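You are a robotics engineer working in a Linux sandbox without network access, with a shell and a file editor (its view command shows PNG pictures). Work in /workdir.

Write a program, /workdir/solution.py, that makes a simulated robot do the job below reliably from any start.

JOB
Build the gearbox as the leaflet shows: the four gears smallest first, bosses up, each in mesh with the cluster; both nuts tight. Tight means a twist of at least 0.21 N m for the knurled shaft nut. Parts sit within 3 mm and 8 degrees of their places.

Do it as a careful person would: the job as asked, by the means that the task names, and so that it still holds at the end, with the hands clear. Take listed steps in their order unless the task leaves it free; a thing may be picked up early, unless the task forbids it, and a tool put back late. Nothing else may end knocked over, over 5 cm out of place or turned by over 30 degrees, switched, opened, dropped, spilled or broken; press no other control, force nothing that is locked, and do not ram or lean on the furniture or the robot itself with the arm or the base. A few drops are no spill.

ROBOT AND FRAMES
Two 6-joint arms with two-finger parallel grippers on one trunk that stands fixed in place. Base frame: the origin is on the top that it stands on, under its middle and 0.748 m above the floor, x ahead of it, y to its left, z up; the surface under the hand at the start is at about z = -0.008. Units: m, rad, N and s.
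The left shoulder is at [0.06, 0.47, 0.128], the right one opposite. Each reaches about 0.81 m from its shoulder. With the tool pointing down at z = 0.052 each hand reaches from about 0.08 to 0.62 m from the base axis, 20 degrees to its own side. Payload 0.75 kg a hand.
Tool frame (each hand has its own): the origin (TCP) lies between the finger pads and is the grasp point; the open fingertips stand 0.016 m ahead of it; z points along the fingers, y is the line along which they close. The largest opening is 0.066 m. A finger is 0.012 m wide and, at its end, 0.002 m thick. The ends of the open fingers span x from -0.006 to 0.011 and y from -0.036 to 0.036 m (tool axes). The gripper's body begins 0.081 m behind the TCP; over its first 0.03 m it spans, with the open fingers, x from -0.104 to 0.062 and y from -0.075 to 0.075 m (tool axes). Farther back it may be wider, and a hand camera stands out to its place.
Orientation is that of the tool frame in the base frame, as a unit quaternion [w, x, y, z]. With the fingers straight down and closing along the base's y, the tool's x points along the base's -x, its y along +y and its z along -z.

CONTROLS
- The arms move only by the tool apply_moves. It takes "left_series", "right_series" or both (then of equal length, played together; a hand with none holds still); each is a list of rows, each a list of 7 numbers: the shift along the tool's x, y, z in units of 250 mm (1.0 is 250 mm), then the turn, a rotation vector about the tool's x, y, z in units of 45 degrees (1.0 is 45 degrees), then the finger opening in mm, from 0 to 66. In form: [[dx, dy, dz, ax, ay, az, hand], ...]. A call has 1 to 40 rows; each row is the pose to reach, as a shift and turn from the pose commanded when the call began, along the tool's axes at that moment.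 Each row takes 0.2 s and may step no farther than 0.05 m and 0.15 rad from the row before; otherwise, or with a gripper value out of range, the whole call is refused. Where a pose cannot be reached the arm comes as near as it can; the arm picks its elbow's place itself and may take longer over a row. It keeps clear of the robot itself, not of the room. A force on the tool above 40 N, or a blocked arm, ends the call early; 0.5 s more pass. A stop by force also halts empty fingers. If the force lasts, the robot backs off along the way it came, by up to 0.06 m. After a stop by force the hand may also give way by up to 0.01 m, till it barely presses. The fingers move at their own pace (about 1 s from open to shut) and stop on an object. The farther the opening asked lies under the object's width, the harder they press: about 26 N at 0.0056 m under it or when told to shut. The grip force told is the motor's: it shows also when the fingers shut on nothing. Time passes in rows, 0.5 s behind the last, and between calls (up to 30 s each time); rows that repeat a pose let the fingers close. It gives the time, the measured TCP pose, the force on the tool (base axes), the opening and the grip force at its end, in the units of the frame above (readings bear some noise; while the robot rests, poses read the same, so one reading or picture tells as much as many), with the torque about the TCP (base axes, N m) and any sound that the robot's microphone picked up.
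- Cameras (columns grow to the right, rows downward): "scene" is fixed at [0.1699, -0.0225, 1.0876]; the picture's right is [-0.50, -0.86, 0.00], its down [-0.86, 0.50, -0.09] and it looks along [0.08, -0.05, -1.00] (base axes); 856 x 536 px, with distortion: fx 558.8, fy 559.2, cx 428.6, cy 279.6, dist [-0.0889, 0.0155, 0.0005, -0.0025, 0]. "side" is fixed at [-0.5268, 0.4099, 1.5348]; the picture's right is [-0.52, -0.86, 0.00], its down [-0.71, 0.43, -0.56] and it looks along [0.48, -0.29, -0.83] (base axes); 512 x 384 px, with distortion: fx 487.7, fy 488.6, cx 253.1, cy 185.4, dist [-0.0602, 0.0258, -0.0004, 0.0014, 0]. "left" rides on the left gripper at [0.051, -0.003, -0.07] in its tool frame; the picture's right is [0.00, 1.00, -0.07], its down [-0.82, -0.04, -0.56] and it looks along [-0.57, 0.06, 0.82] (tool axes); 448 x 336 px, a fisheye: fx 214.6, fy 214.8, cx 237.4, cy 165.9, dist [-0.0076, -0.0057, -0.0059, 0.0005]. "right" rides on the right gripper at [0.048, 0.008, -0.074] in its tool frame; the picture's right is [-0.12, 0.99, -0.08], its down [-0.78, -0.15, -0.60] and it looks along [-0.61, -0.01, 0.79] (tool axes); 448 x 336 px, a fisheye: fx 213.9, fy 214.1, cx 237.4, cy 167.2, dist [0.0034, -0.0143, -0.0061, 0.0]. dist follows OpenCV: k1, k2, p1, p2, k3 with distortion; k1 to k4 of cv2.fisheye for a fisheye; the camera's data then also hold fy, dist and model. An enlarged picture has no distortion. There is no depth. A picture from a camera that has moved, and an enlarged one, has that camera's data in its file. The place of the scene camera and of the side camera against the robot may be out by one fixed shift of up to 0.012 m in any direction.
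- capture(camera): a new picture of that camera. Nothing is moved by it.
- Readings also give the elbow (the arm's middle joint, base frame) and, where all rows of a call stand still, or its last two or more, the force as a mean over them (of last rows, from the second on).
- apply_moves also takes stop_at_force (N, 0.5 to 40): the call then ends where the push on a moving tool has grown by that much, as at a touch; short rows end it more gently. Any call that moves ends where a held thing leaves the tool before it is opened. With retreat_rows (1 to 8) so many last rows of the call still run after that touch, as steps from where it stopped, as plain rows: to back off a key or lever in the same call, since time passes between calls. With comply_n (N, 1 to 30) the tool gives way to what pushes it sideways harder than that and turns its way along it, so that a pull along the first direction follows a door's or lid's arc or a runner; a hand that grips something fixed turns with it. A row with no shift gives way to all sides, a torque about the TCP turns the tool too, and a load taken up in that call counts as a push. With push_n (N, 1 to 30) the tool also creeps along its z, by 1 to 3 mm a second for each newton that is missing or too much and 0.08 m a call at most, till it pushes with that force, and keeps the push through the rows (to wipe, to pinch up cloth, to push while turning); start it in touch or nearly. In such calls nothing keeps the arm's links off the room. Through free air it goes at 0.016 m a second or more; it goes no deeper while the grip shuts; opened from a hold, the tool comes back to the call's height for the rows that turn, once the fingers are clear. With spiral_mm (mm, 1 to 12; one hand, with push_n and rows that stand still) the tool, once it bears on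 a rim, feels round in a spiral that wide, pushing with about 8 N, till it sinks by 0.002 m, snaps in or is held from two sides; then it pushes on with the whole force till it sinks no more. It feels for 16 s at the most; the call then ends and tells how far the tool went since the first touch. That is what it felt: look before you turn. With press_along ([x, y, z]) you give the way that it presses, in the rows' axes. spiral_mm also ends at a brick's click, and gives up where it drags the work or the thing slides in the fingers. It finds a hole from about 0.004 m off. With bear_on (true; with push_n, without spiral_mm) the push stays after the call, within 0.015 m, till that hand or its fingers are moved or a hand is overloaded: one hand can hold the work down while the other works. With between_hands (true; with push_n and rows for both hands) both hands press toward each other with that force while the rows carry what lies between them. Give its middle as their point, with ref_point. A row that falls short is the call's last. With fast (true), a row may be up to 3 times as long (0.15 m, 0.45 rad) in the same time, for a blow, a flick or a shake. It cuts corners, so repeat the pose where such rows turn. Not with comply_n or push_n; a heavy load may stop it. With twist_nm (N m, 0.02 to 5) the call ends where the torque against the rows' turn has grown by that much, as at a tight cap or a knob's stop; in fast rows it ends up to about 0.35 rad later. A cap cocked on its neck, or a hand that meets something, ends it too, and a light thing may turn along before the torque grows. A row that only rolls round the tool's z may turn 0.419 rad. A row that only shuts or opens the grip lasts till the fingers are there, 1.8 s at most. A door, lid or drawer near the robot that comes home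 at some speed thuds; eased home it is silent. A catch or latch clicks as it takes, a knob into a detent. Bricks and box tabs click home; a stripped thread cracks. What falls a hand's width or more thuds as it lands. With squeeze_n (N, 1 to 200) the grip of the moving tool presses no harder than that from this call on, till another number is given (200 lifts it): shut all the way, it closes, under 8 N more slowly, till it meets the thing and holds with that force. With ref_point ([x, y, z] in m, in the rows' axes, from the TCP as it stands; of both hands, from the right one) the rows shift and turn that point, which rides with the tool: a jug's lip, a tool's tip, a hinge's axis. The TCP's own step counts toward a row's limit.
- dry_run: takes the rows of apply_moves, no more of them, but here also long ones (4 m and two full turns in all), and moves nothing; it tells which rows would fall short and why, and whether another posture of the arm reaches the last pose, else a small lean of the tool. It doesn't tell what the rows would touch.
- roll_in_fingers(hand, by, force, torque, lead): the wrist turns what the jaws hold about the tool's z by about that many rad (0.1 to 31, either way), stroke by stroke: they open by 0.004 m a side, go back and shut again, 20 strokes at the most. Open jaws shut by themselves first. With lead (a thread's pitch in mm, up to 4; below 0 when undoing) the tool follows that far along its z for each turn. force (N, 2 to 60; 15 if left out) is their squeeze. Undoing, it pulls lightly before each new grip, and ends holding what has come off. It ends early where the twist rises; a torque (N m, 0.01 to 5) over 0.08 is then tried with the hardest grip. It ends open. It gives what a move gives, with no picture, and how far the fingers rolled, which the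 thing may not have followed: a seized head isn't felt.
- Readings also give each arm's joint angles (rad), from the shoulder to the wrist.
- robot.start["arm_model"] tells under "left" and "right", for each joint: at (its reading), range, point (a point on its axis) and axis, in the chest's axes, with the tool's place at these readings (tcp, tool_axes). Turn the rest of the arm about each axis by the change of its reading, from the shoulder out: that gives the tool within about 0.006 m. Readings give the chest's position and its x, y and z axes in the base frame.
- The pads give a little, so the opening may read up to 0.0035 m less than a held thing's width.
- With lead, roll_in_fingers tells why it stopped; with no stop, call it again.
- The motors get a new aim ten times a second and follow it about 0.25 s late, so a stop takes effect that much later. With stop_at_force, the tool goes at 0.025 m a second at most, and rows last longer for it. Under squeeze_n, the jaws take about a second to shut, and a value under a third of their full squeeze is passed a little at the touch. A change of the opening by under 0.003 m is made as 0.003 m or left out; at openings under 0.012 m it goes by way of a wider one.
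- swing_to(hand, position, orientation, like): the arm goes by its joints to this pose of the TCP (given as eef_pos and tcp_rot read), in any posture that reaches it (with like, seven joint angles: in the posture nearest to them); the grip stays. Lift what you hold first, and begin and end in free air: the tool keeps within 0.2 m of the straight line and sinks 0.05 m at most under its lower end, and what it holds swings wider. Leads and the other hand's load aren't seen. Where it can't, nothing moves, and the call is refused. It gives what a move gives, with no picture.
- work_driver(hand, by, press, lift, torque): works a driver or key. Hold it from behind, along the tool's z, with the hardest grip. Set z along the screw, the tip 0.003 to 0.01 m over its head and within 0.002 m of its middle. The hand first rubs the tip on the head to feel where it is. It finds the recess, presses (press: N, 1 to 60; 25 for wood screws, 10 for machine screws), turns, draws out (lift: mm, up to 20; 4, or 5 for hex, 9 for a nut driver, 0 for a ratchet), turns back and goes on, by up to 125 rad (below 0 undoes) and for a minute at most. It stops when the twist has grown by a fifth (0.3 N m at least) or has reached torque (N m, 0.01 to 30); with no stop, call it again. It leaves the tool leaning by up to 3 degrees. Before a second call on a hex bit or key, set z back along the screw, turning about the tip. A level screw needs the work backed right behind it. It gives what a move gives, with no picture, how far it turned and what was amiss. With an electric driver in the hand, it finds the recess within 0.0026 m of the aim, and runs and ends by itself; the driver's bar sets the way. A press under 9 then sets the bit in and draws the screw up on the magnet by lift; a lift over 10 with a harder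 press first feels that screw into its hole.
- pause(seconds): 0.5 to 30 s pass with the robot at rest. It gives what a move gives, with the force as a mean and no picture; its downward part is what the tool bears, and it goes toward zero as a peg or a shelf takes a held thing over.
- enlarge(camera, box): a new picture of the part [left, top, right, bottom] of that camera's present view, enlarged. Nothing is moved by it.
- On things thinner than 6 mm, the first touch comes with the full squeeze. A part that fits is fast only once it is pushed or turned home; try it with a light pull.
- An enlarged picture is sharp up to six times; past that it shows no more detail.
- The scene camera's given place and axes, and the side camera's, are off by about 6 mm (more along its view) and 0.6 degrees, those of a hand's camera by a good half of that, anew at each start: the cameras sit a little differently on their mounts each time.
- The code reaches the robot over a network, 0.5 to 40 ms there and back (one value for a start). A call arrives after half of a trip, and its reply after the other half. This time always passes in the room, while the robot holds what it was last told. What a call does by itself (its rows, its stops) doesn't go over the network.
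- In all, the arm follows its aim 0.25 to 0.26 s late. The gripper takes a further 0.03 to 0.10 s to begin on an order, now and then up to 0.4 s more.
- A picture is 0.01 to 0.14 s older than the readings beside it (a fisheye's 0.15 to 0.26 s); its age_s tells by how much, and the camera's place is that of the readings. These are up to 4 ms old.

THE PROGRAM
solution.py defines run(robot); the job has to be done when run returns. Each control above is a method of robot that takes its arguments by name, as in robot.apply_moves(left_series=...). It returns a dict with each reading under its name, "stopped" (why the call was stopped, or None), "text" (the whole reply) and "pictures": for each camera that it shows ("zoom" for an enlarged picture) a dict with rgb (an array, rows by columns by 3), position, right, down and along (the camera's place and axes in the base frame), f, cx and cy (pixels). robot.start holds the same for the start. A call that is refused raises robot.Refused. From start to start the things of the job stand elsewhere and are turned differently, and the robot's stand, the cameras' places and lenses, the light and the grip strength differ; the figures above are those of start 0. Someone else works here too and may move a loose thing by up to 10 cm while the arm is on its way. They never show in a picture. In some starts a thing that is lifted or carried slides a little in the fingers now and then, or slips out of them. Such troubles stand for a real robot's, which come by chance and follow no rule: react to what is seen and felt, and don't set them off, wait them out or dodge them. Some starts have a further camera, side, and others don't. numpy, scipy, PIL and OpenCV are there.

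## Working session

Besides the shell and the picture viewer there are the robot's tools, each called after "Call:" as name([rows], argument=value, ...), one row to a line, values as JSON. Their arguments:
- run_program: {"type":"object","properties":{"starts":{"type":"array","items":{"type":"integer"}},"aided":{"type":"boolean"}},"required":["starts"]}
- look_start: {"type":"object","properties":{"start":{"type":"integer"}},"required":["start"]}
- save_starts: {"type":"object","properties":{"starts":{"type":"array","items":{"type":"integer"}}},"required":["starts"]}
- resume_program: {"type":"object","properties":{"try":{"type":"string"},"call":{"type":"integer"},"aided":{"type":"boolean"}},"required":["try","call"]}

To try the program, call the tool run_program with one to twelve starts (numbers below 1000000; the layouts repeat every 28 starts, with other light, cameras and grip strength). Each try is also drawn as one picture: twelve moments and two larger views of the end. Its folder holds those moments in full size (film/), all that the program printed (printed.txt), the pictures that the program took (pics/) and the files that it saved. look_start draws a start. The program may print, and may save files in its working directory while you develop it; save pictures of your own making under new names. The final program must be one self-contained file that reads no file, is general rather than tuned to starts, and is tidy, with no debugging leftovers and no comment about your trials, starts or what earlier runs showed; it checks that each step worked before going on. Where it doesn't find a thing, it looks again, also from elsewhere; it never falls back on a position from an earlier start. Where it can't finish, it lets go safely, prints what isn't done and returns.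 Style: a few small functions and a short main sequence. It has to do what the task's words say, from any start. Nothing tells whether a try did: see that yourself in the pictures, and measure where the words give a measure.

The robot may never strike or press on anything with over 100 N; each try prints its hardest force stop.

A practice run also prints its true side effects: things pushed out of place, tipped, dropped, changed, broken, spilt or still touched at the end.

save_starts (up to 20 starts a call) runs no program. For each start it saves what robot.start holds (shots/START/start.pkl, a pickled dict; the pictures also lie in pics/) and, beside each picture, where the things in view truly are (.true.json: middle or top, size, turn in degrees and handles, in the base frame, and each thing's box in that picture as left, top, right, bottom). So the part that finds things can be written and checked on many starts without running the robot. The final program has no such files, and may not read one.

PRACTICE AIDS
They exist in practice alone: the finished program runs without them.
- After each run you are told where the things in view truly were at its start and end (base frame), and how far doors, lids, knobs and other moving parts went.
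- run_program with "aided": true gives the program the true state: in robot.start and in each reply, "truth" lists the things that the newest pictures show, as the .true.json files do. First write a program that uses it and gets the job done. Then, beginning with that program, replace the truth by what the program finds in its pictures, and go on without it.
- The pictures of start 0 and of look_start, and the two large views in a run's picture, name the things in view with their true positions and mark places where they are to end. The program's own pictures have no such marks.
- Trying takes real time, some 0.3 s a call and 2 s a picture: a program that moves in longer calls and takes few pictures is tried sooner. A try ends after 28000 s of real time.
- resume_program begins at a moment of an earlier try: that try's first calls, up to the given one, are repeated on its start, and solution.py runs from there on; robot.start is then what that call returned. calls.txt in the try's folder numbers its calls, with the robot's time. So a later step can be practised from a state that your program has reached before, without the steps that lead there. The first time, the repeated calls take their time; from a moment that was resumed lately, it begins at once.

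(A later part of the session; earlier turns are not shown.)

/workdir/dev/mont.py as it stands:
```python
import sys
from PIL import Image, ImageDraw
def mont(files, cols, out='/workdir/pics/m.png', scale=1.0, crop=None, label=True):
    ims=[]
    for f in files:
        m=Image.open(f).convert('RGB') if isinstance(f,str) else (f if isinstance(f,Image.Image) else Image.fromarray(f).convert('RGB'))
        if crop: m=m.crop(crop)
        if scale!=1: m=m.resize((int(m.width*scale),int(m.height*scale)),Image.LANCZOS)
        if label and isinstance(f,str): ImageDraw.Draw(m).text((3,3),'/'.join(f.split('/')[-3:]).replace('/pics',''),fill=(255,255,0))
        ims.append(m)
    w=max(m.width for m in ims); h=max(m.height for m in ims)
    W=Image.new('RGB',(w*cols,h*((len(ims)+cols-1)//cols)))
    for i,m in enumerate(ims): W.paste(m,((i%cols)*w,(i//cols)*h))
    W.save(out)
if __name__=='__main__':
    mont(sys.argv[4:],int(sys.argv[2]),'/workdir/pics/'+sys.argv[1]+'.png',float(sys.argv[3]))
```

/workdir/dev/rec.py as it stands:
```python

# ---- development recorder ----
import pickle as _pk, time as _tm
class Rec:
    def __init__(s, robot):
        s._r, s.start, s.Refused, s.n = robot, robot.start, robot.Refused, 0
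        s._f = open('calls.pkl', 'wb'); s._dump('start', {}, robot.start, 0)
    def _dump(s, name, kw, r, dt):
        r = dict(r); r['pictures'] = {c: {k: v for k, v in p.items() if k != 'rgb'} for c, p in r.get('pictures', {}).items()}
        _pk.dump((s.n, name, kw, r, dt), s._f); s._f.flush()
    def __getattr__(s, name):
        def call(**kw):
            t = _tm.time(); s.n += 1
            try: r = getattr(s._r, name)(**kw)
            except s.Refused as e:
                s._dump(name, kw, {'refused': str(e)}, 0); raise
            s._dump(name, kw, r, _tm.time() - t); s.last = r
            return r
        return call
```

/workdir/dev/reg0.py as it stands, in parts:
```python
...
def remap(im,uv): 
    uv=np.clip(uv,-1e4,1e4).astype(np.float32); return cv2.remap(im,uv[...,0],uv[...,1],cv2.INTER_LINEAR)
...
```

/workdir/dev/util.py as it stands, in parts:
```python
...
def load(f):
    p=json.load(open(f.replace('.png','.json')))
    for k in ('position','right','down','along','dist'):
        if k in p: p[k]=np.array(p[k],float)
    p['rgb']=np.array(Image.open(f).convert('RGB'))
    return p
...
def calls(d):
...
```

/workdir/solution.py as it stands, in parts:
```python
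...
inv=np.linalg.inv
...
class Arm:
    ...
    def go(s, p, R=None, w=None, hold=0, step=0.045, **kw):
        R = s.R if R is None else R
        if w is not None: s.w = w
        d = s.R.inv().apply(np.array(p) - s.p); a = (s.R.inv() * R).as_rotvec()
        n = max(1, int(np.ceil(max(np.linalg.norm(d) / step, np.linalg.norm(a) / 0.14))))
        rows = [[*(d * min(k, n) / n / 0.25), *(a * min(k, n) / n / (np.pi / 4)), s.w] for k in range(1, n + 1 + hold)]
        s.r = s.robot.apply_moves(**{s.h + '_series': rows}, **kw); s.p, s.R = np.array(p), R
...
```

View /workdir/pics/m.png

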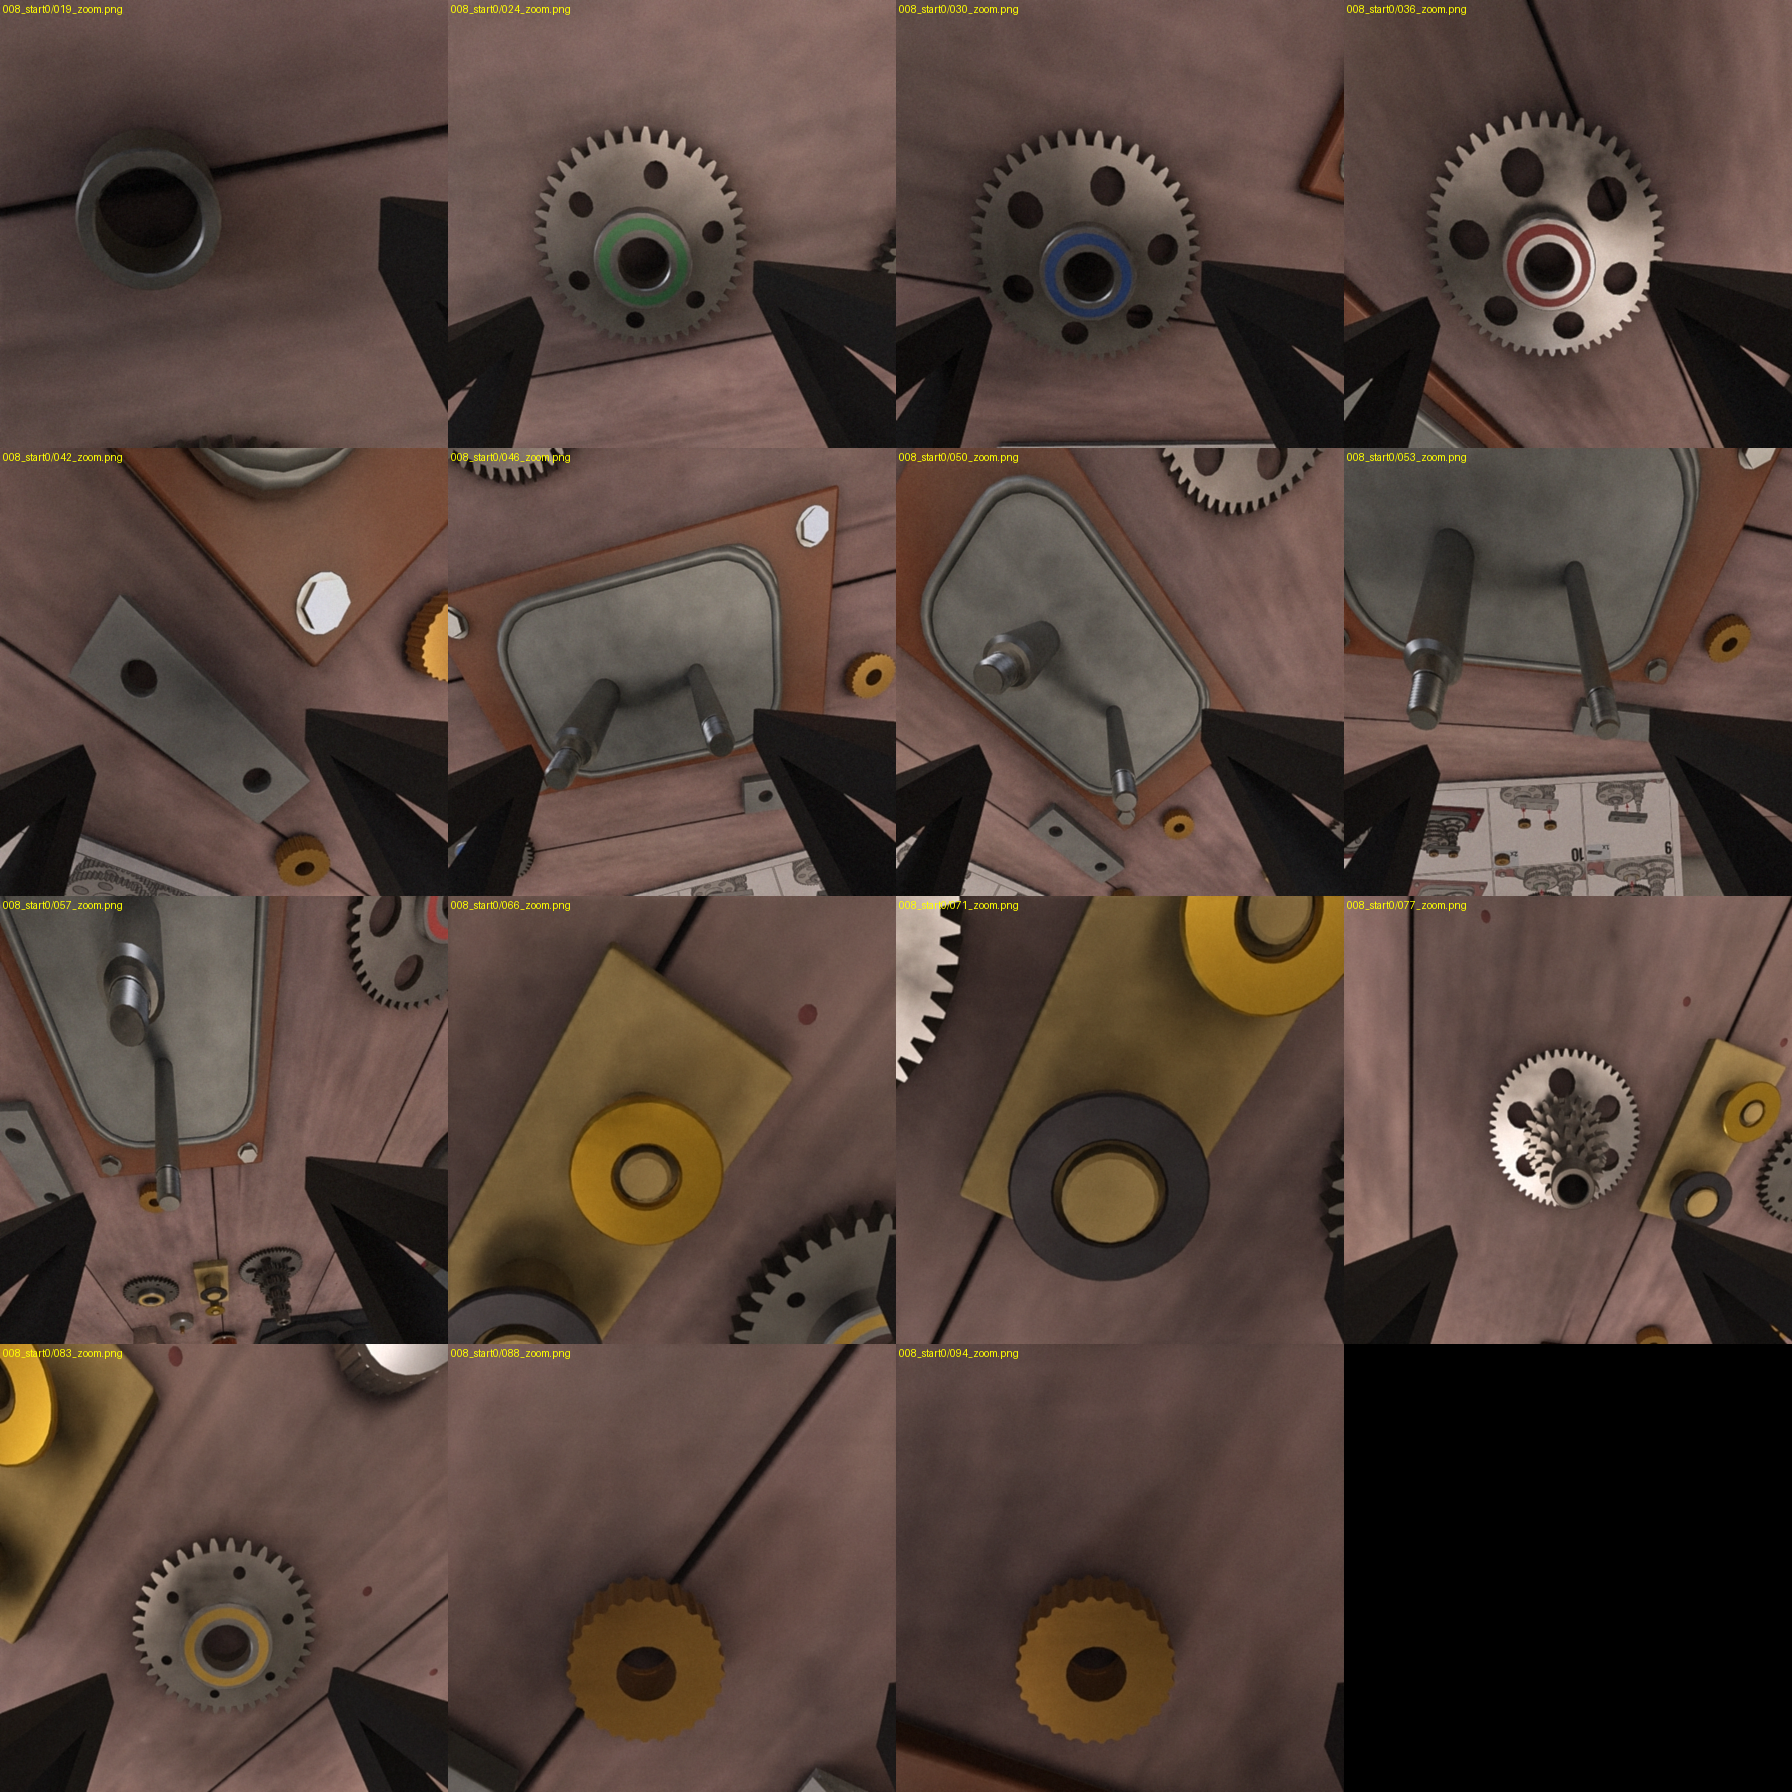

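```bash
cd /workdir/dev
cat > p1_base.py <<'EOF'
"""Builds the gearbox of the leaflet with two soft arms.

The scene camera maps the bench. Each hand camera finds its own place against the wood grain of that map, which
calibrates the arms, and measures every part before it is gripped, in the fingers, and after it is let go.
Poses are 4 x 4 matrices in the base frame; lengths are in metres unless a table says millimetres.
"""
from dataclasses import dataclass
from itertools import product

import cv2
import numpy as np
from numpy.linalg import inv, norm
from scipy.signal import fftconvolve
from scipy.spatial.transform import Rotation

MM, DEG = 0.001, np.pi / 180
UP = np.array([0.0, 0.0, 1.0])


class Setback(Exception):
    """A step did not work."""


# ---------------------------------------------------------------- geometry

def frame(position=(0, 0, 0), turn=(0, 0, 0)):
    pose = np.eye(4)
    pose[:3, :3] = cv2.Rodrigues(np.array(turn, float))[0]
    pose[:3, 3] = position
    return pose


def twist(vector):
    return frame(vector[:3], vector[3:6])


def untwist(pose):
    return np.r_[pose[:3, 3], Rotation.from_matrix(pose[:3, :3]).as_rotvec()]


def from_axes(position, axes):
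    return frame(position, Rotation.from_matrix(np.transpose(axes)).as_rotvec())


def apply(pose, points):
    return np.asarray(points) @ pose[:3, :3].T + pose[:3, 3]


def raised(pose, height):
    return frame(UP * height) @ pose


def gap(start, goal):
    """Shift and turn from one pose to another, in base axes."""
    return np.r_[goal[:3, 3] - start[:3, 3], untwist(goal @ inv(start))[3:]]


def heading(vector):
    return np.arctan2(vector[1], vector[0])


def wrap(angle, period=2 * np.pi):
    return (angle + period / 2) % period - period / 2


def slopes(function, x, step=1e-6):
    """Value and numerical Jacobian."""
    value = function(x)
    return value, np.stack([(function(x + step * unit) - value) / step for unit in np.eye(len(x))], -1)


def robust_fit(errors, spread, scales, x=None):
    """Minimises errors(x), rows of errors in sigmas, ignoring far-out rows; x is expected within spread of zero."""
    x = np.zeros(len(spread)) if x is None else x
    prior = np.asarray(spread) ** -2.0
    for scale in scales:
        error, jacobian = slopes(errors, x)
        weight = 1 / (1 + (error ** 2).sum(1) / scale ** 2)
        rows = (jacobian * weight[:, None, None]).reshape(-1, len(x))
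        information = rows.T @ rows + np.diag(prior)
        x = x - np.linalg.solve(information, rows.T @ (error * weight[:, None]).ravel() + prior * x)
    return x, inv(information)


# ---------------------------------------------------------------- cameras and the map of the bench

def sample(image, pixels):
    pixels = np.clip(pixels, -1e4, 1e4).astype(np.float32)
    return cv2.remap(image, pixels[..., 0], pixels[..., 1], cv2.INTER_LINEAR, borderMode=cv2.BORDER_REPLICATE)


def blur(image, sigma):
    return cv2.GaussianBlur(image, (0, 0), sigma)


def level_grid(low, high, z, pitch):
    x, y = np.meshgrid(np.arange(low[0], high[0], pitch), np.arange(low[1], high[1], pitch), indexing='ij')
    return np.stack([x, y, np.full_like(x, z)], -1)


class View:
    """An enlarged (so undistorted) picture with its camera."""

    def __init__(self, picture):
        self.colour = np.log(picture['rgb'].astype(np.float32) + 12)
        self.focal = picture['f']
        self.centre = np.array([picture['cx'], picture['cy']])
        self.size = np.array(self.colour.shape[1::-1])
        self.pose = from_axes(picture['position'], [picture[axis] for axis in ('right', 'down', 'along')])

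    def project(self, points):
        local = apply(inv(self.pose), points)
        return local[..., :2] / np.maximum(local[..., 2:], 1e-6) * self.focal + self.centre

    def margin(self, pixels):
        return np.minimum(pixels, self.size - 1 - pixels).min(-1)


def mosaic(views, points):
    """The colours that the views show at a grid of points, and where they show any."""
    colour, total = 0, 0
    for view in views:
        pixels = view.project(points)
        weight = np.clip(view.margin(pixels), 1e-6, 40).astype(np.float32)[..., None]
        colour, total = colour + sample(view.colour, pixels) * weight, total + weight
    return colour / total, total[..., 0] > 1


def grain(grey):
    return np.tanh((blur(grey, 1) - blur(grey, 4)) / 0.05)


def meet_level(origin, rays, z):
    return origin + rays * ((z - origin[2]) / rays[..., 2])[..., None]


@dataclass
class Matches:
    """Patches of the bench: rays in a hand camera, places on the map, and weights across and along the grain."""
    rays: np.ndarray
    places: np.ndarray
    weights: np.ndarray

    def errors(self, camera, remap=lambda places: places):
        places = remap(self.places)
        seen = meet_level(camera[:3, 3], self.rays @ camera[:3, :3].T, places[:, 2])
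        return np.einsum('nij,nj->ni', self.weights, (seen - places)[:, :2])

    def agreeing(self, camera):
        good = norm(self.errors(camera), axis=1) < 3
        return Matches(self.rays[good], self.places[good], self.weights[good])


def match_patch(area, patch):
    """Shift of a patch from the middle of an area, in cells, and its weight; None without a clear match."""
    score = cv2.matchTemplate(area, patch, cv2.TM_CCOEFF_NORMED).astype(float)
    i, j = np.unravel_index(score.argmax(), score.shape)
    if score[i, j] < 0.6 or min(i, j) == 0 or max(i, j) == len(score) - 1:
        return None
    s = score[i - 1:i + 2, j - 1:j + 2]
    skew = (s[0, 2] + s[2, 0] - s[0, 0] - s[2, 2]) / 4
    bend, axes = np.linalg.eigh([[2 * s[1, 1] - s[0, 1] - s[2, 1], skew], [skew, 2 * s[1, 1] - s[1, 0] - s[1, 2]]])
    bend = np.maximum(bend, 1e-4)
    fine = axes @ np.clip(axes.T @ [s[2, 1] - s[0, 1], s[1, 2] - s[1, 0]] / (2 * bend), -1, 1)
    sigma = np.sqrt((1.01 - s[1, 1]) / (30 * bend) + 0.05 ** 2)
    return fine + [i, j] - len(score) // 2, axes.T / sigma[:, None]


class Bench:
    """The bench top as the scene camera shows it."""
    LOW, HIGH, PATCH = (-0.12, -0.8), (0.72, 0.7), 22

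    def __init__(self, robot):
        self.robot, self.z, self.correction = robot, 0.0, np.eye(4)
        self.photograph()

    def photograph(self):
        size = np.array(self.robot.start['pictures']['scene']['rgb'].shape[1::-1])
        corners = [size * 5 // 16 * step for step in product(range(3), repeat=2)]
        boxes = [np.r_[corner, corner + size * 3 // 8].tolist() for corner in corners]
        self.views = [View(self.robot.enlarge(camera='scene', box=box)['pictures']['zoom']) for box in boxes]
        self.draw(self.correction)

    def draw(self, correction):
        for view in self.views:
            view.pose = view.pose @ correction
        self.grid = level_grid(self.LOW, self.HIGH, self.z, MM)
        self.colour, self.seen = mosaic(self.views, self.grid)
        grey = self.colour.mean(2)
        self.grain = {cell: grain(blur(grey, 0.5 * cell)[::cell, ::cell]) for cell in (1, 2, 3)}

    def correct(self, correction, z):
        self.correction, self.z = self.correction @ correction, z
        self.draw(correction)

    def remapped(self, places, correction, z):
        """Where places of the map would lie with a corrected scene camera and bench height."""
        camera = self.views[0].pose
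        better = camera @ correction
        return meet_level(better[:3, 3], apply(inv(camera), places) @ better[:3, :3].T, z)

    def match(self, view, cell, reach):
        n, eye = self.PATCH, view.pose[:3, 3]
        span = 2.2 * (eye[2] - self.z)
        first = np.maximum((eye[:2] - span - self.LOW) / (cell * MM), 0).astype(int)
        window = tuple(slice(i, i + int(2 * span / (cell * MM))) for i in first)
        grid, area = self.grid[::cell, ::cell][window], np.pad(self.grain[cell][window], reach)
        pixels = view.project(grid)
        usable = (view.margin(pixels) > 0) & self.seen[::cell, ::cell][window]
        picture = grain(sample(blur(view.colour.mean(2), 0.3 * cell), pixels))
        found = []
        for i, j in product(*(range(0, size - n, n * 2 // 3) for size in usable.shape)):
            if usable[i:i + n, j:j + n].all():
                hit = match_patch(area[i:i + n + 2 * reach, j:j + n + 2 * reach], picture[i:i + n, j:j + n])
                if hit:
                    middle = (grid[i, j] + grid[i + n - 1, j + n - 1]) / 2
                    found.append((middle, middle + np.r_[hit[0] * cell * MM, 0], hit[1] / (cell * MM)))
        if len(found) < 5:
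            return None
        middles, places, weights = map(np.array, zip(*found))
        return Matches(apply(inv(view.pose), middles), places, weights)

    def locate(self, view, rounds=((2, 5), (1, 3), (1, 2))):
        """Corrects a hand view's pose against the map. Returns the agreeing patches, or None if too few agree."""
        guess, matches = view.pose, None
        for cell, reach in rounds:
            matches = self.match(view, cell, reach)
            if matches:
                spread = np.r_[[0.3 * MM] * 3, [0.1 * DEG] * 3] * rounds[0][0] * rounds[0][1]
                change, _ = robust_fit(lambda x: matches.errors(guess @ twist(x)), spread,
                                       (4 * reach, 2 * reach, reach, 3, 2, 2), untwist(inv(guess) @ view.pose))
                view.pose = guess @ twist(change)
        good = matches and matches.agreeing(view.pose)
        if good and len(good.rays) > max(25, 0.55 * len(matches.rays)):
            return good
        view.pose = guess
        return None
EOF
cat > t7.py <<'EOF'
# pixel convention of enlarged pictures: compare overlapping enlargements of different strength
from p1_base import *
from util import *
np.set_printoptions(precision=3, suppress=True, linewidth=200)
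d='/workdir/runs/004_start1/pics/'
a=View(load(d+'004_zoom.png'))
for k in (5,6,7,8,12):
    b=View(load(d+f'{k:03d}_zoom.png'))
    v,u=np.mgrid[:b.size[1],:b.size[0]]
    uv=(np.stack([u,v],-1)-b.centre)/b.focal*a.focal+a.centre
    A=sample(a.colour[...,1],uv); B=blur(b.colour[...,1],1)
    M=np.eye(2,3,dtype=np.float32)
    cc,M=cv2.findTransformECC(B[170:370,330:530],A[170:370,330:530],M,cv2.MOTION_TRANSLATION,(3,50,1e-6),None,3)
    print(b.focal/a.focal,M[:,2],M[:,2]/(b.focal/a.focal-1))
EOF
python3 t7.py
```

```text
2.2340897369778236 [-0.844 -0.233] [-0.684 -0.188]
2.231923671995874 [-0.649 -0.525] [-0.527 -0.426]
2.114027849406911 [-0.481 -0.293] [-0.432 -0.263]
2.112016503352243 [-0.434 -0.045] [-0.39  -0.041]
2.376018566271274 [-0.529 -0.071] [-0.384 -0.052]
```

```bash
cd /workdir/dev; cat > p2_arm.py <<'EOF'


# ---------------------------------------------------------------- the arms

FINGERTIP = 16 * MM
WRIST = 0.2
TRAVEL_HEIGHT = 0.185


def pointing_down(position, yaw, tilt=0.0):
    """Tool pose with the camera behind the fingers as seen along yaw, and the fingers leaning forward by tilt."""
    return frame(position, UP * yaw) @ frame(turn=(0, np.pi - tilt, 0))


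def yaw_of(tool):
    return heading(tool[:3, 1]) - np.pi / 2


class Arm:
    """One arm. Its poses are true ones: the readings, corrected by the calibration and by the latest look."""
    JOINTS = [0, 1, 3, 4, 5, 6]
    FRICTION = np.array([3, 15, 6, 2.5, 2.5, 2.5]) * 1e-3
    SAG = np.array([0, 18, 7, 0, 0, 0]) * 1e-3
    FLAWS = np.r_[[2 * DEG] * 6, [3 * DEG] * 6, [3 * MM] * 3, [0.4 * DEG] * 3]

    def __init__(self, robot, side, bench):
        self.robot, self.side, self.bench = robot, side, bench
        start, model = robot.start, robot.start['arm_model'][side]
        chest = from_axes(start['chest position'], start['chest axes'])
        self.points = apply(chest, model['point'])[self.JOINTS]
        axes = np.array(model['axis'])[self.JOINTS] @ chest[:3, :3].T
        self.axes = axes / norm(axes, axis=1, keepdims=True)
        self.zero, self.limits = np.array(model['at'])[self.JOINTS], np.array(model['range'])[self.JOINTS]
        self.zero_tool = chest @ from_axes(model['tcp'], model['tool_axes'])
        self.shoulder, self.outward = self.points[1], np.sign(self.points[1, 1])
        self.length = norm(self.points[2] - self.shoulder) + norm(self.points[4] - self.points[2])
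        self.flaws, self.trim, self.slack = np.zeros(len(self.FLAWS)), np.eye(4), np.zeros(6)
        self.opening, self.hanging, self.parked = 66 * MM, 0.0, False
        self.note(start)
        self.bracket = inv(self.chain(self.joints)[0]) @ View(start['pictures'][side]).pose

    def chain(self, joints):
        """Tool pose and Jacobian."""
        pose, points, axes = np.eye(4), [], []
        for point, axis, angle in zip(self.points, self.axes, joints - self.zero):
            points.append(apply(pose, point))
            axes.append(pose[:3, :3] @ axis)
            pose = pose @ frame(point, axis * angle) @ frame(-point)
        pose = pose @ self.zero_tool
        return pose, np.c_[np.cross(axes, pose[:3, 3] - points), axes].T

    def bent(self, joints, flaws):
        """True joint angles: each is off by a constant and gives under the hand's weight."""
        return joints + flaws[:6] + flaws[6:12] * self.chain(joints)[1][2]

    def camera_at(self, joints, flaws):
        return self.chain(self.bent(joints, flaws))[0] @ self.bracket @ twist(flaws[12:])

    def solve(self, pose, joints):
        for _ in range(6):
            reached, jacobian = self.chain(joints)
            change = np.linalg.solve(jacobian.T @ jacobian + 1e-5 * np.eye(6), jacobian.T @ gap(reached, pose))
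            joints = joints + change / max(1, norm(change) / 0.4)
        return joints

    @property
    def pose(self):
        return self.trim @ self.chain(self.bent(self.joints, self.flaws))[0]

    def note(self, reply):
        joints = np.array(reply[f'{self.side}_joint angles'])[self.JOINTS]
        pose, jacobian = self.chain(joints)
        self.joints = joints + np.linalg.pinv(jacobian[:3]) @ (reply[f'{self.side}_eef_pos'] - pose[:3, 3])
        self.width = reply[f'{self.side}_gripper_width']
        return reply

    def play(self, rows, **options):
        """Plays shifts and turns, given from the commanded pose, at the present opening."""
        units = [0.25] * 3 + [np.pi / 4] * 3
        series = [[*(np.array(row) / units).tolist(), float(self.opening / MM)] for row in rows]
        return self.note(self.robot.apply_moves(**{f'{self.side}_series': series}, **options))

    def follow(self, path, **options):
        """Moves along true poses, leading each joint by what its friction will hold back."""
        joints = self.bent(self.joints, self.flaws)
        shift, slack, read = self.joints - self.SAG - joints, self.slack, self.joints
        aims = [joints + shift + self.FRICTION * slack]
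        for pose in path:
            before, joints = joints, self.solve(inv(self.trim) @ pose, joints)
            slack = np.clip(slack + 1.5 * (joints - before) / self.FRICTION, -1, 1)
            aims.append(joints + shift + self.FRICTION * slack)
        poses = [self.chain(aims[0])[0]]
        for aim in aims[1:]:
            poses += line(poses[-1], self.chain(aim)[0], 0.048, 0.14)
        for first in range(0, len(poses) - 1, 40):
            reply = self.play([untwist(inv(poses[first]) @ pose) for pose in poses[first + 1:first + 41]], **options)
            if reply['stopped']:
                break
        missed = aims[-1] - self.FRICTION * slack + self.SAG - self.joints
        self.slack = np.clip(slack + (abs(self.joints - read) < 0.003) * missed / self.FRICTION, -1, 1)
        self.parked = False
        return reply

    def move(self, goal, stride=0.03, **options):
        return self.follow(line(self.pose, goal, stride), **options)

    def settle(self, goal, across=1 * MM, upright=2 * MM, lean=1 * DEG, point=(0, 0, FINGERTIP), tries=8):
        """Nudges the tool until a point that rides with it is as near to its goal as asked."""
        for remaining in range(tries, -1, -1):
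            miss = apply(goal, point) - apply(self.pose, point)
            if norm(miss[:2]) < across and abs(miss[2]) < upright and norm(gap(self.pose, goal)[3:]) < lean:
                return True
            if not remaining or self.move(goal)['stopped']:
                return False

    def stretch(self, pose):
        return norm(apply(pose, (0, 0, -WRIST)) - self.shoulder) / self.length

    def lifted(self, pose):
        """The pose at a height that clears the work, drawn in as far as reach and the leaflet ask."""
        pose = raised(pose, max(0, self.bench.z + TRAVEL_HEIGHT + self.hanging - pose[2, 3]))
        inward = (self.shoulder - pose[:3, 3]) * [1, 1, 0]
        while self.stretch(pose) > 0.985 or pose[0, 3] > 0.44:
            pose = frame(inward * 0.01) @ pose
        return pose

    def travel(self, goal):
        """Goes up, across and down to a pose in free air."""
        start, end = self.lifted(self.pose), self.lifted(goal)
        bearings = [heading(pose[:3, 3] - self.shoulder) for pose in (start, end)]
        yaws = [bearing + wrap(yaw_of(pose) - bearing) for pose, bearing in zip((start, end), bearings)]
        across = line(start, end, 0.04, spin=yaws[1] - yaws[0])
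        for pose in across[:-1]:
            radius = pose[:2, 3] - self.shoulder[:2]
            pose[:2, 3] += radius * max(0, 0.19 / norm(radius) - 1)
        stopped = self.follow(line(self.pose, start, 0.03) + [start] + across + line(end, goal, 0.03))['stopped']
        if stopped:
            raise Setback(f'the {self.side} arm stopped on its way: {stopped}')

    def park(self):
        """Swings out of the other arm's way and out of the scene camera's view of the work."""
        if not self.parked:
            self.travel(pointing_down(self.shoulder + [0.06, 0.27 * self.outward, 0.19], 75 * DEG * self.outward))
            self.parked = True

    def grip(self, opening, **options):
        self.opening = opening
        self.play(np.zeros((2, 6)), **options)
        return self.width

    def picture(self, box):
        view = View(self.robot.enlarge(camera=self.side, box=[int(side) for side in box])['pictures']['zoom'])
        view.pose = self.trim @ self.camera_at(self.joints, self.flaws)
        return view

    def wide_picture(self):
        return self.picture([85, 15, 385, 315])

    def take_bearings(self):
        """Corrects the tool's pose by a wide look at the bench; returns that view and whether it could."""
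        view = self.wide_picture()
        found = self.bench.locate(view) is not None
        self.trim = view.pose @ inv(self.camera_at(self.joints, self.flaws))
        return view, found


def line(start, goal, stride, turn=0.11, spin=0.0):
    """Poses along a straight line; spin is a turn about the upright that is to be made that way round."""
    way = np.r_[gap(start, goal)[:3], gap(frame(turn=UP * spin) @ start, goal)[3:]]
    count = int(max(norm(way[:3]) / stride, (norm(way[3:]) + abs(spin)) / turn)) + 1
    upright = frame(-start[:3, 3]) @ start
    return [frame(start[:3, 3] + way[:3] * t, UP * spin * t) @ frame(turn=way[3:] * t) @ upright
            for t in np.arange(1, count + 1) / count]


# ---------------------------------------------------------------- calibration

# x, distance from the middle line, z, turn from the arm's own bearing and tilt (degrees)
CALIBRATION_POSES = [(0.30, 0.30, 0.22, 0, 0), (0.34, 0.16, 0.21, -60, 0), (0.29, 0.05, 0.21, 0, 22),
                     (0.21, 0.15, 0.21, 70, 0), (0.22, 0.26, 0.19, 0, -18), (0.34, 0.28, 0.19, 75, 20),
                     (0.36, 0.38, 0.20, -70, 15)]
FIRST_FIX = ((3, 18), (3, 8), (2, 4), (1, 3), (1, 2))


def fit_flaws(bench, arms, sightings):
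    """Fits the scene camera's pose, the bench's height and both arms' flaws to the hand cameras' sightings."""
    solvers = [np.linalg.pinv(slopes(lambda x: matches.errors(view.pose @ twist(x)).ravel(), np.zeros(6))[1])
               for _, _, view, matches in sightings]
    noise = np.r_[[0.3 * MM] * 3, [0.07 * DEG] * 3]

    def errors(x):
        flaws = dict(zip(arms, np.split(x[7:], len(arms))))
        return np.array([solver @ matches.errors(arm.camera_at(joints, flaws[arm]),
                                                 lambda places: bench.remapped(places, twist(x), bench.z + x[6])).ravel()
                         for (arm, joints, _, matches), solver in zip(sightings, solvers)]) / noise

    spread = np.r_[[8 * MM] * 3, [0.7 * DEG] * 3, 8 * MM, np.tile(Arm.FLAWS, len(arms))]
    x, _ = robust_fit(errors, spread, (1000, 100, 10, 5, 5))
    for arm, flaws in zip(arms, np.split(x[7:], len(arms))):
        arm.flaws, arm.trim = flaws, np.eye(4)
    bench.correct(twist(x), bench.z + x[6])
    return norm(errors(x), axis=1)


def calibrate(bench, arms):
    shots = []
    for arm in arms:
        for x, y, z, turn, tilt in CALIBRATION_POSES:
            place = np.array([x, y * arm.outward, z])
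            arm.travel(pointing_down(place, heading(place - arm.shoulder) + turn * DEG * arm.outward, tilt * DEG))
            arm.play(np.zeros((2, 6)))
            shots.append((arm, arm.joints, arm.wide_picture()))
        arm.park()
    for rounds in (FIRST_FIX, FIRST_FIX[1:], FIRST_FIX[2:]):
        sightings = []
        for arm, joints, view in shots:
            view.pose = arm.camera_at(joints, arm.flaws)
            matches = bench.locate(view, rounds)
            if matches:
                sightings.append((arm, joints, view, matches))
        if len(sightings) < 3:
            raise Setback('the hand cameras do not recognise the bench')
        misfits = fit_flaws(bench, arms, sightings)
    for arm in arms:
        if sum(sighting[0] is arm and misfit < 8 for sighting, misfit in zip(sightings, misfits)) < 4:
            raise Setback(f'the {arm.side} arm could not be calibrated')
EOF
cat > exp3.py <<'EOF'

def run(robot):
    import pickle
    np.set_printoptions(precision=2, suppress=True, linewidth=200)
    robot = Rec(robot); f = open('log.txt', 'w')
    def P(*a): print(*a, file=f, flush=True)
    global fit_flaws
    ff = fit_flaws
    def fit_flaws(b, a, s):
        r = ff(b, a, s); P('fit', r, [len(x[3].rays) for x in s], s[0][2].focal); return r
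    arms = [Arm(robot, side, None) for side in ('left', 'right')]
    class B: z = 0
    for a in arms: a.bench = B; a.park()
    bench = Bench(robot)
    for a in arms: a.bench = bench
    T = robot.capture(camera='scene').get('truth', [])
    calibrate(bench, arms)
    P(bench.z, untwist(bench.correction) * 1e3, robot.last.get('clock'))
    for a in arms: P(a.flaws[:12] / DEG, a.flaws[12:] * 1e3)
    views = []
    for A in arms:
        for t in T:
            c = np.array(t['centre'])
            if (c[1] > 0.0) != (A.outward > 0) or not any(w in t['name'] for w in ('gear', 'washer', 'shim', 'collar', 'bridge', 'nut')): continue
            d = c - A.shoulder; yaw = heading(d)
            if norm(d[:2]) > 0.575 or np.hypot(*c[:2]) < 0.2: continue
            g = pointing_down([*c[:2], t['foot_top_z'][1] + 0.05], yaw)
            A.travel(g); e = gap(A.pose, g) * 1e3; n = robot.n
            ok = A.settle(g, across=0.5 * MM); n = robot.n - n
            p0 = A.pose; v, found = A.take_bearings(); P(t['name'], e, ok, n, found, gap(p0, A.pose) * 1e3)
            views.append((t, v)); views.append((t, A.picture([130, 0, 340, 210] if 'gear' in t['name'] or 'bridge' in t['name'] else [180, 50, 300, 170])))
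            if 'gear' in t['name']:
                g = pointing_down([*c[:2], t['foot_top_z'][1] + 0.05], yaw, 25 * DEG); g = frame(-d * [1, 1, 0] / norm(d) * 0.02) @ g
                A.move(g); A.settle(g); A.take_bearings(); views.append((t, A.picture([130, 0, 340, 210])))
        if A.side == 'right':
            p0 = np.array([0.29, -0.11 if T[0]['centre'][1] < 0.25 else -0.02, 0.175])
            for yaw, tilt in ((0, 0), (60, 0), (-10, 25), (100, 20)):
                g = pointing_down(p0, yaw * DEG, tilt * DEG)
                A.travel(g); e = gap(A.pose, g) * 1e3; n = robot.n
                ok = A.settle(g, across=0.5 * MM); n = robot.n - n
                p1 = A.pose; v, found = A.take_bearings(); P('base', e, ok, n, found, gap(p1, A.pose) * 1e3)
                views.append(('base', v)); views.append(('base', A.picture([130, 0, 340, 210])))
        A.park()
    pickle.dump(([(t, v.__dict__) for t, v in views], [v.pose for v in bench.views], bench.z), open('views.pkl', 'wb'))
EOF
cat p1_base.py p2_arm.py exp3.py rec.py > ../solution.py
```

```text
(no output)
```

Call:
run_program(starts=[28,2], aided=true)

```text
start 28: the program ran to its end; ended at 267 s after 171 calls; force stops 0; side effects: none; picture: runs/009_start28/film.png
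truly, at the start (base frame, m): bronze washer middle [0.262, 0.228, 0.029], turned -91.0 degrees; spacer collar middle [0.297, -0.458, -0.001], turned 79.0 degrees; black shim middle [0.265, 0.179, 0.029], turned -86.0 degrees; stepped gear cluster middle [0.183, 0.179, 0.034], turned -127.0 degrees; smallest gear middle [0.349, 0.215, 0.001], turned 64.0 degrees; small gear middle [0.4, -0.454, 0.001], turned -138.0 degrees; large gear middle [0.425, -0.305, 0.001], turned -61.0 degrees; largest gear middle [0.149, -0.16, 0.001], turned 20.0 degrees; bearing bridge middle [0.405, -0.007, -0.002], turned -89.0 degrees; knurled shaft nut middle [0.423, 0.08, -0.001], turned -26.0 degrees; knurled shaft nut middle [0.319, 0.033, -0.001], turned 31.0 degrees; knurled tower cap middle [0.315, 0.318, 0.007], turned -137.0 degrees; throttle slide middle [0.379, 0.365, 0.029], turned -61.0 degrees; leaflet middle [0.604, -0.11, 0.126], turned -79.0 degrees; red choke plunger middle [0.375, 0.412, 0.025], turned -86.0 degrees; orange air filter middle [0.239, 0.424, 0.014], turned -49.0 degrees
truly, at the end (base frame, m): bronze washer middle [0.262, 0.228, 0.029], turned -91.0 degrees; spacer collar middle [0.297, -0.458, -0.001], turned 79.0 degrees; black shim middle [0.265, 0.179, 0.029], turned -86.0 degrees; stepped gear cluster middle [0.183, 0.179, 0.034], turned -127.0 degrees; smallest gear middle [0.349, 0.215, 0.001], turned 64.0 degrees; small gear middle [0.4, -0.454, 0.001], turned -138.0 degrees; large gear middle [0.425, -0.305, 0.001], turned -61.0 degrees; largest gear middle [0.149, -0.16, 0.001], turned 20.0 degrees; bearing bridge middle [0.405, -0.007, -0.002], turned -89.0 degrees; knurled shaft nut middle [0.423, 0.08, -0.001], turned -26.0 degrees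; knurled shaft nut middle [0.319, 0.033, -0.001], turned 31.0 degrees; float chamber lid middle [0.293, 0.842, -0.001], turned -86.0 degrees; slide spring middle [0.32, 0.524, 0.004], turned -105.0 degrees

start 2: the program ran to its end; ended at 291 s after 201 calls; force stops 0; side effects: none; picture: runs/009_start2/film.png
truly, at the start (base frame, m): bronze washer middle [0.244, 0.324, 0.026], turned -86.0 degrees; spacer collar middle [0.409, 0.049, -0.003], turned 116.0 degrees; black shim middle [0.247, 0.279, 0.026], turned -87.0 degrees; stepped gear cluster middle [0.107, 0.175, 0.031], turned -6.0 degrees; smallest gear middle [0.108, -0.188, -0.001], turned -81.0 degrees; small gear middle [0.465, 0.273, -0.001], turned 39.0 degrees; large gear middle [0.397, -0.202, -0.001], turned -45.0 degrees; largest gear middle [0.402, -0.309, -0.001], turned 119.0 degrees; bearing bridge middle [0.417, -0.08, -0.004], turned -78.0 degrees; knurled shaft nut middle [0.454, -0.412, -0.003], turned -143.0 degrees; knurled shaft nut middle [0.304, -0.293, -0.003], turned 90.0 degrees; leaflet middle [0.599, -0.045, 0.124], turned -93.0 degrees; throttle slide middle [0.363, 0.459, 0.03], turned -62.0 degrees
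truly, at the end (base frame, m): bronze washer middle [0.244, 0.324, 0.026], turned -86.0 degrees; spacer collar middle [0.409, 0.049, -0.003], turned 116.0 degrees; black shim middle [0.247, 0.279, 0.026], turned -87.0 degrees; stepped gear cluster middle [0.107, 0.175, 0.031], turned -6.0 degrees; smallest gear middle [0.108, -0.188, -0.001], turned -81.0 degrees; small gear middle [0.465, 0.273, -0.001], turned 39.0 degrees; large gear middle [0.397, -0.202, -0.001], turned -45.0 degrees; largest gear middle [0.402, -0.309, -0.001], turned 119.0 degrees; bearing bridge middle [0.417, -0.08, -0.004], turned -78.0 degrees; knurled shaft nut middle [0.454, -0.412, -0.003], turned -143.0 degrees; knurled shaft nut middle [0.304, -0.293, -0.003], turned 90.0 degrees; slide spring middle [0.237, 0.637, 0.003], turned -122.0 degrees; orange air filter middle [0.268, 0.563, 0.015], turned -80.0 degrees; brass main jet middle [0.353, 0.61, 0.021], turned -87.0 degrees; float chamber lid middle [0.279, 0.941, -0.002], turned -87.0 degrees; silver pilot jet middle [0.356, 0.56, 0.023], turned -87.0 degrees
```

```bash
cd /workdir; cat runs/009*/log.txt; ls -la runs/009_start2; df -h /workdir | tail -1
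```

```text
fit [25.51 24.92 60.58 23.81 26.56 29.05 28.07 26.25 26.09 27.58 27.1  29.34 26.95 27.99] [447, 332, 73, 446, 538, 366, 367, 648, 751, 534, 726, 708, 561, 354] 198.2
fit [5.07 9.98 5.49 7.13 3.86 2.11 4.02 5.37 4.59 3.55 3.46 4.26 5.   4.6 ] [452, 304, 147, 436, 534, 339, 502, 770, 768, 568, 728, 862, 586, 622] 198.2
fit [1.3  1.92 1.22 1.62 0.64 2.46 1.84 1.6  1.16 1.07 1.01 3.67 1.13 0.87] [450, 445, 267, 437, 540, 357, 489, 766, 755, 565, 735, 861, 583, 620] 198.2
-0.008141246225893073 [ 3.44 -6.78 10.78  2.79  7.01 -0.9 ] 104.0
[-0.22  0.04 -0.25  0.2   2.3  -0.3   0.    0.35 -0.97  0.02  0.32  0.  ] [-0.2   1.15 -2.19  4.87 -0.19  0.76]
[-0.23 -0.13  0.34  1.2   1.37 -2.97  0.   -0.31  0.49  1.05 -0.03  0.  ] [ 0.48  3.12 -1.46 -0.3   5.43  1.24]
bronze washer [-0.79  4.24 -7.17 16.28  2.82  5.89] True 2 True [-0.8   0.46 -0.94  1.36 -1.11 -0.75]
spacer collar [  3.08   0.66   4.68  -1.7  -10.34   4.8 ] False 8 True [-1.52 -1.   -0.34 -3.29  2.22 -6.63]
black shim [-1.32  0.5  -5.24 15.32 13.51 -1.12] True 1 True [ 0.9  -0.75  3.58 -2.54 -6.22  5.92]
stepped gear cluster [ 0.12 -1.48 -2.29 -0.87 -7.61 -0.48] True 4 True [ 0.22  0.47 -1.    6.01  9.87  1.  ]
small gear [ 0.35  2.17  1.07 -4.98 -3.28  1.56] False 8 True [-0.22  1.44  4.42 -7.02 -6.98  2.03]
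smallest gear [  2.26  -0.74  -7.85 -13.38  -1.24  -2.29] True 5 True [ 0.61 -0.33 -0.85 -3.26  0.93 -2.51]
large gear [ 1.16  0.5   4.79 17.88 -2.75 -1.82] True 7 True [-2.46 -3.85 -5.52  8.   -5.4  -4.63]
largest gear [-1.64  0.52 -4.29  2.41  5.76  5.45] False 8 False [ 0.  0.  0. -0. -0. -0.]
bearing bridge [ -0.45   2.18   2.6    1.68 -10.16   7.76] True 3 False [-0.  0. -0.  0.  0. -0.]
knurled shaft nut [  0.98  -0.26  -2.69 -11.19   3.54   1.97] True 7 True [ 2.17  2.83  4.4   7.93 12.23  2.9 ]
knurled shaft nut [-2.92 -1.5  -4.83 -0.57 18.54 -1.56] False 8 True [ 0.01 -0.78 -1.11 -4.01  0.26  2.48]
base [-0.15  0.13  6.01 10.6  -5.68 -3.2 ] True 6 True [-0.63 -0.47  0.23 -0.49 -1.2  -2.62]
base [ 0.86  0.37 -5.53 -6.49  4.27 -0.19] True 2 True [-0.05  0.03  0.71  1.11 -3.38  3.68]
base [ 1.33  0.82  6.79 16.28 -9.81 -2.41] True 6 True [-0.52  0.37 -1.02  0.83  2.5  -2.14]
base [-0.67  2.53 -3.36 -3.85  6.53  4.8 ] True 2 True [-0.16  0.2  -0.03 -2.83  0.55  3.74]
fit [21.19 21.77 19.41 17.8  21.02 21.24 23.96 17.72 16.84 19.03 17.88 18.11 17.43 18.32] [667, 725, 539, 769, 782, 486, 557, 410, 400, 318, 415, 607, 438, 410] 131.5
fit [1.65 1.91 1.2  1.51 1.13 1.07 1.74 1.74 0.69 6.63 1.53 1.29 1.3  1.16] [686, 738, 557, 754, 794, 472, 581, 348, 415, 199, 430, 614, 431, 408] 131.5
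fit [1.62 2.13 1.22 1.2  1.28 1.07 1.72 2.1  0.91 1.52 1.9  1.31 0.74 0.96] [667, 728, 549, 762, 793, 470, 580, 420, 435, 312, 430, 625, 426, 416] 131.5
-0.00707119414569311 [-4.27 -0.78  4.11  1.09  5.13 13.2 ] 106.5
[ 0.07  0.05 -0.21  0.6  -0.78 -3.71  0.    0.24 -0.46  0.23  1.22  0.  ] [-0.45  5.2  -3.46 -1.27 -0.53  2.79]
[-0.24 -0.06  0.12  0.1   0.2   1.26  0.   -0.35  0.14  0.56  0.63 -0.  ] [ 3.27  0.4   6.05 -3.74 -3.36 -2.15]
bronze washer [-1.14  1.13 -7.46 13.74 -3.47 -8.1 ] True 4 True [-0.57 -0.71  0.11 -0.12 -1.23 -2.85]
black shim [ 0.59  0.8  -1.62  3.68 -0.08 -2.77] True 3 True [ 0.35  0.54 -0.92 -0.09  2.17  2.48]
stepped gear cluster [-1.54  0.05 -1.27  0.25  5.41 -3.43] True 3 True [ 0.16 -0.22  0.95 -0.83  0.8   0.25]
smallest gear [ 0.6   1.83  0.4  -2.68  3.5   4.31] True 1 True [  0.37  -0.26   0.47 -19.56  -9.74   0.72]
knurled shaft nut [ 1.02  0.26  0.32  3.08 -0.13 -0.15] False 8 True [ -1.96   1.84   3.55 -16.3  -20.16  -0.39]
knurled shaft nut [ 0.46 -1.03 -1.34  3.52  2.15  0.8 ] True 1 True [ 0.05 -0.19  0.85 -2.26  0.62  0.19]
spacer collar [-0.53 -0.73 -4.3  -4.36  6.78 -3.79] True 7 True [ 1.08  0.9   0.11 -0.77 -3.91  0.51]
small gear [ 0.73  2.22 -0.26  4.05 -4.6   1.9 ] True 5 True [-0.84 -1.35 -0.43  3.03  4.73 -3.73]
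large gear [-2.9  -0.03 -0.19  2.43  1.77  1.77] False 8 True [  1.79  -0.95  -6.68   5.22 -34.03  -0.19]
largest gear [  2.24  -0.44  -1.48   7.25 -10.75   2.6 ] True 5 True [ -1.89   1.07   7.21 -11.79  16.94   0.49]
base [ 0.46 -0.28  3.24  5.    1.12 -1.48] True 2 True [-2.66 -0.93  3.87  4.33 -9.13 -1.37]
base [-0.97  0.54 -2.36 -5.89  9.6   5.29] True 1 True [ 0.16 -2.5   1.24 10.44  4.66  3.12]
base [  2.14  -0.5    2.3   11.14 -14.91  -0.5 ] True 1 True [ 0.09 -1.44 -1.59 -1.94 11.16  1.6 ]
base [-0.52  0.93 -1.36 -4.76  6.69  2.19] True 1 True [ 0.87  2.55  3.77 -2.61 -4.41 -0.88]
total 84872
drwxr-xr-x  4 agent agent     4096 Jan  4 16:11 .
drwxr-xr-x 15 agent agent     4096 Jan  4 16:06 ..
-rw-r--r--  1 agent agent   826695 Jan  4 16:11 calls.pkl
-rw-r--r--  1 agent agent     4402 Jan  1  1970 calls.txt
drwxr-xr-x  2 agent agent     4096 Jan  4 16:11 film
-rw-r--r--  1 agent agent  1713509 Jan  1  1970 film.png
-rw-r--r--  1 agent agent     2268 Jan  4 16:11 log.txt
drwxr-xr-x  2 agent agent     4096 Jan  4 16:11 pics
-rw-r--r--  1 agent agent        0 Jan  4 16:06 printed.txt
-rw-r--r--  1 agent agent    24095 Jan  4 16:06 solution.py
-rw-r--r--  1 agent agent 84310486 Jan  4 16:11 views.pkl
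/dev/vda        252G  1.9G   80G   3% /
```

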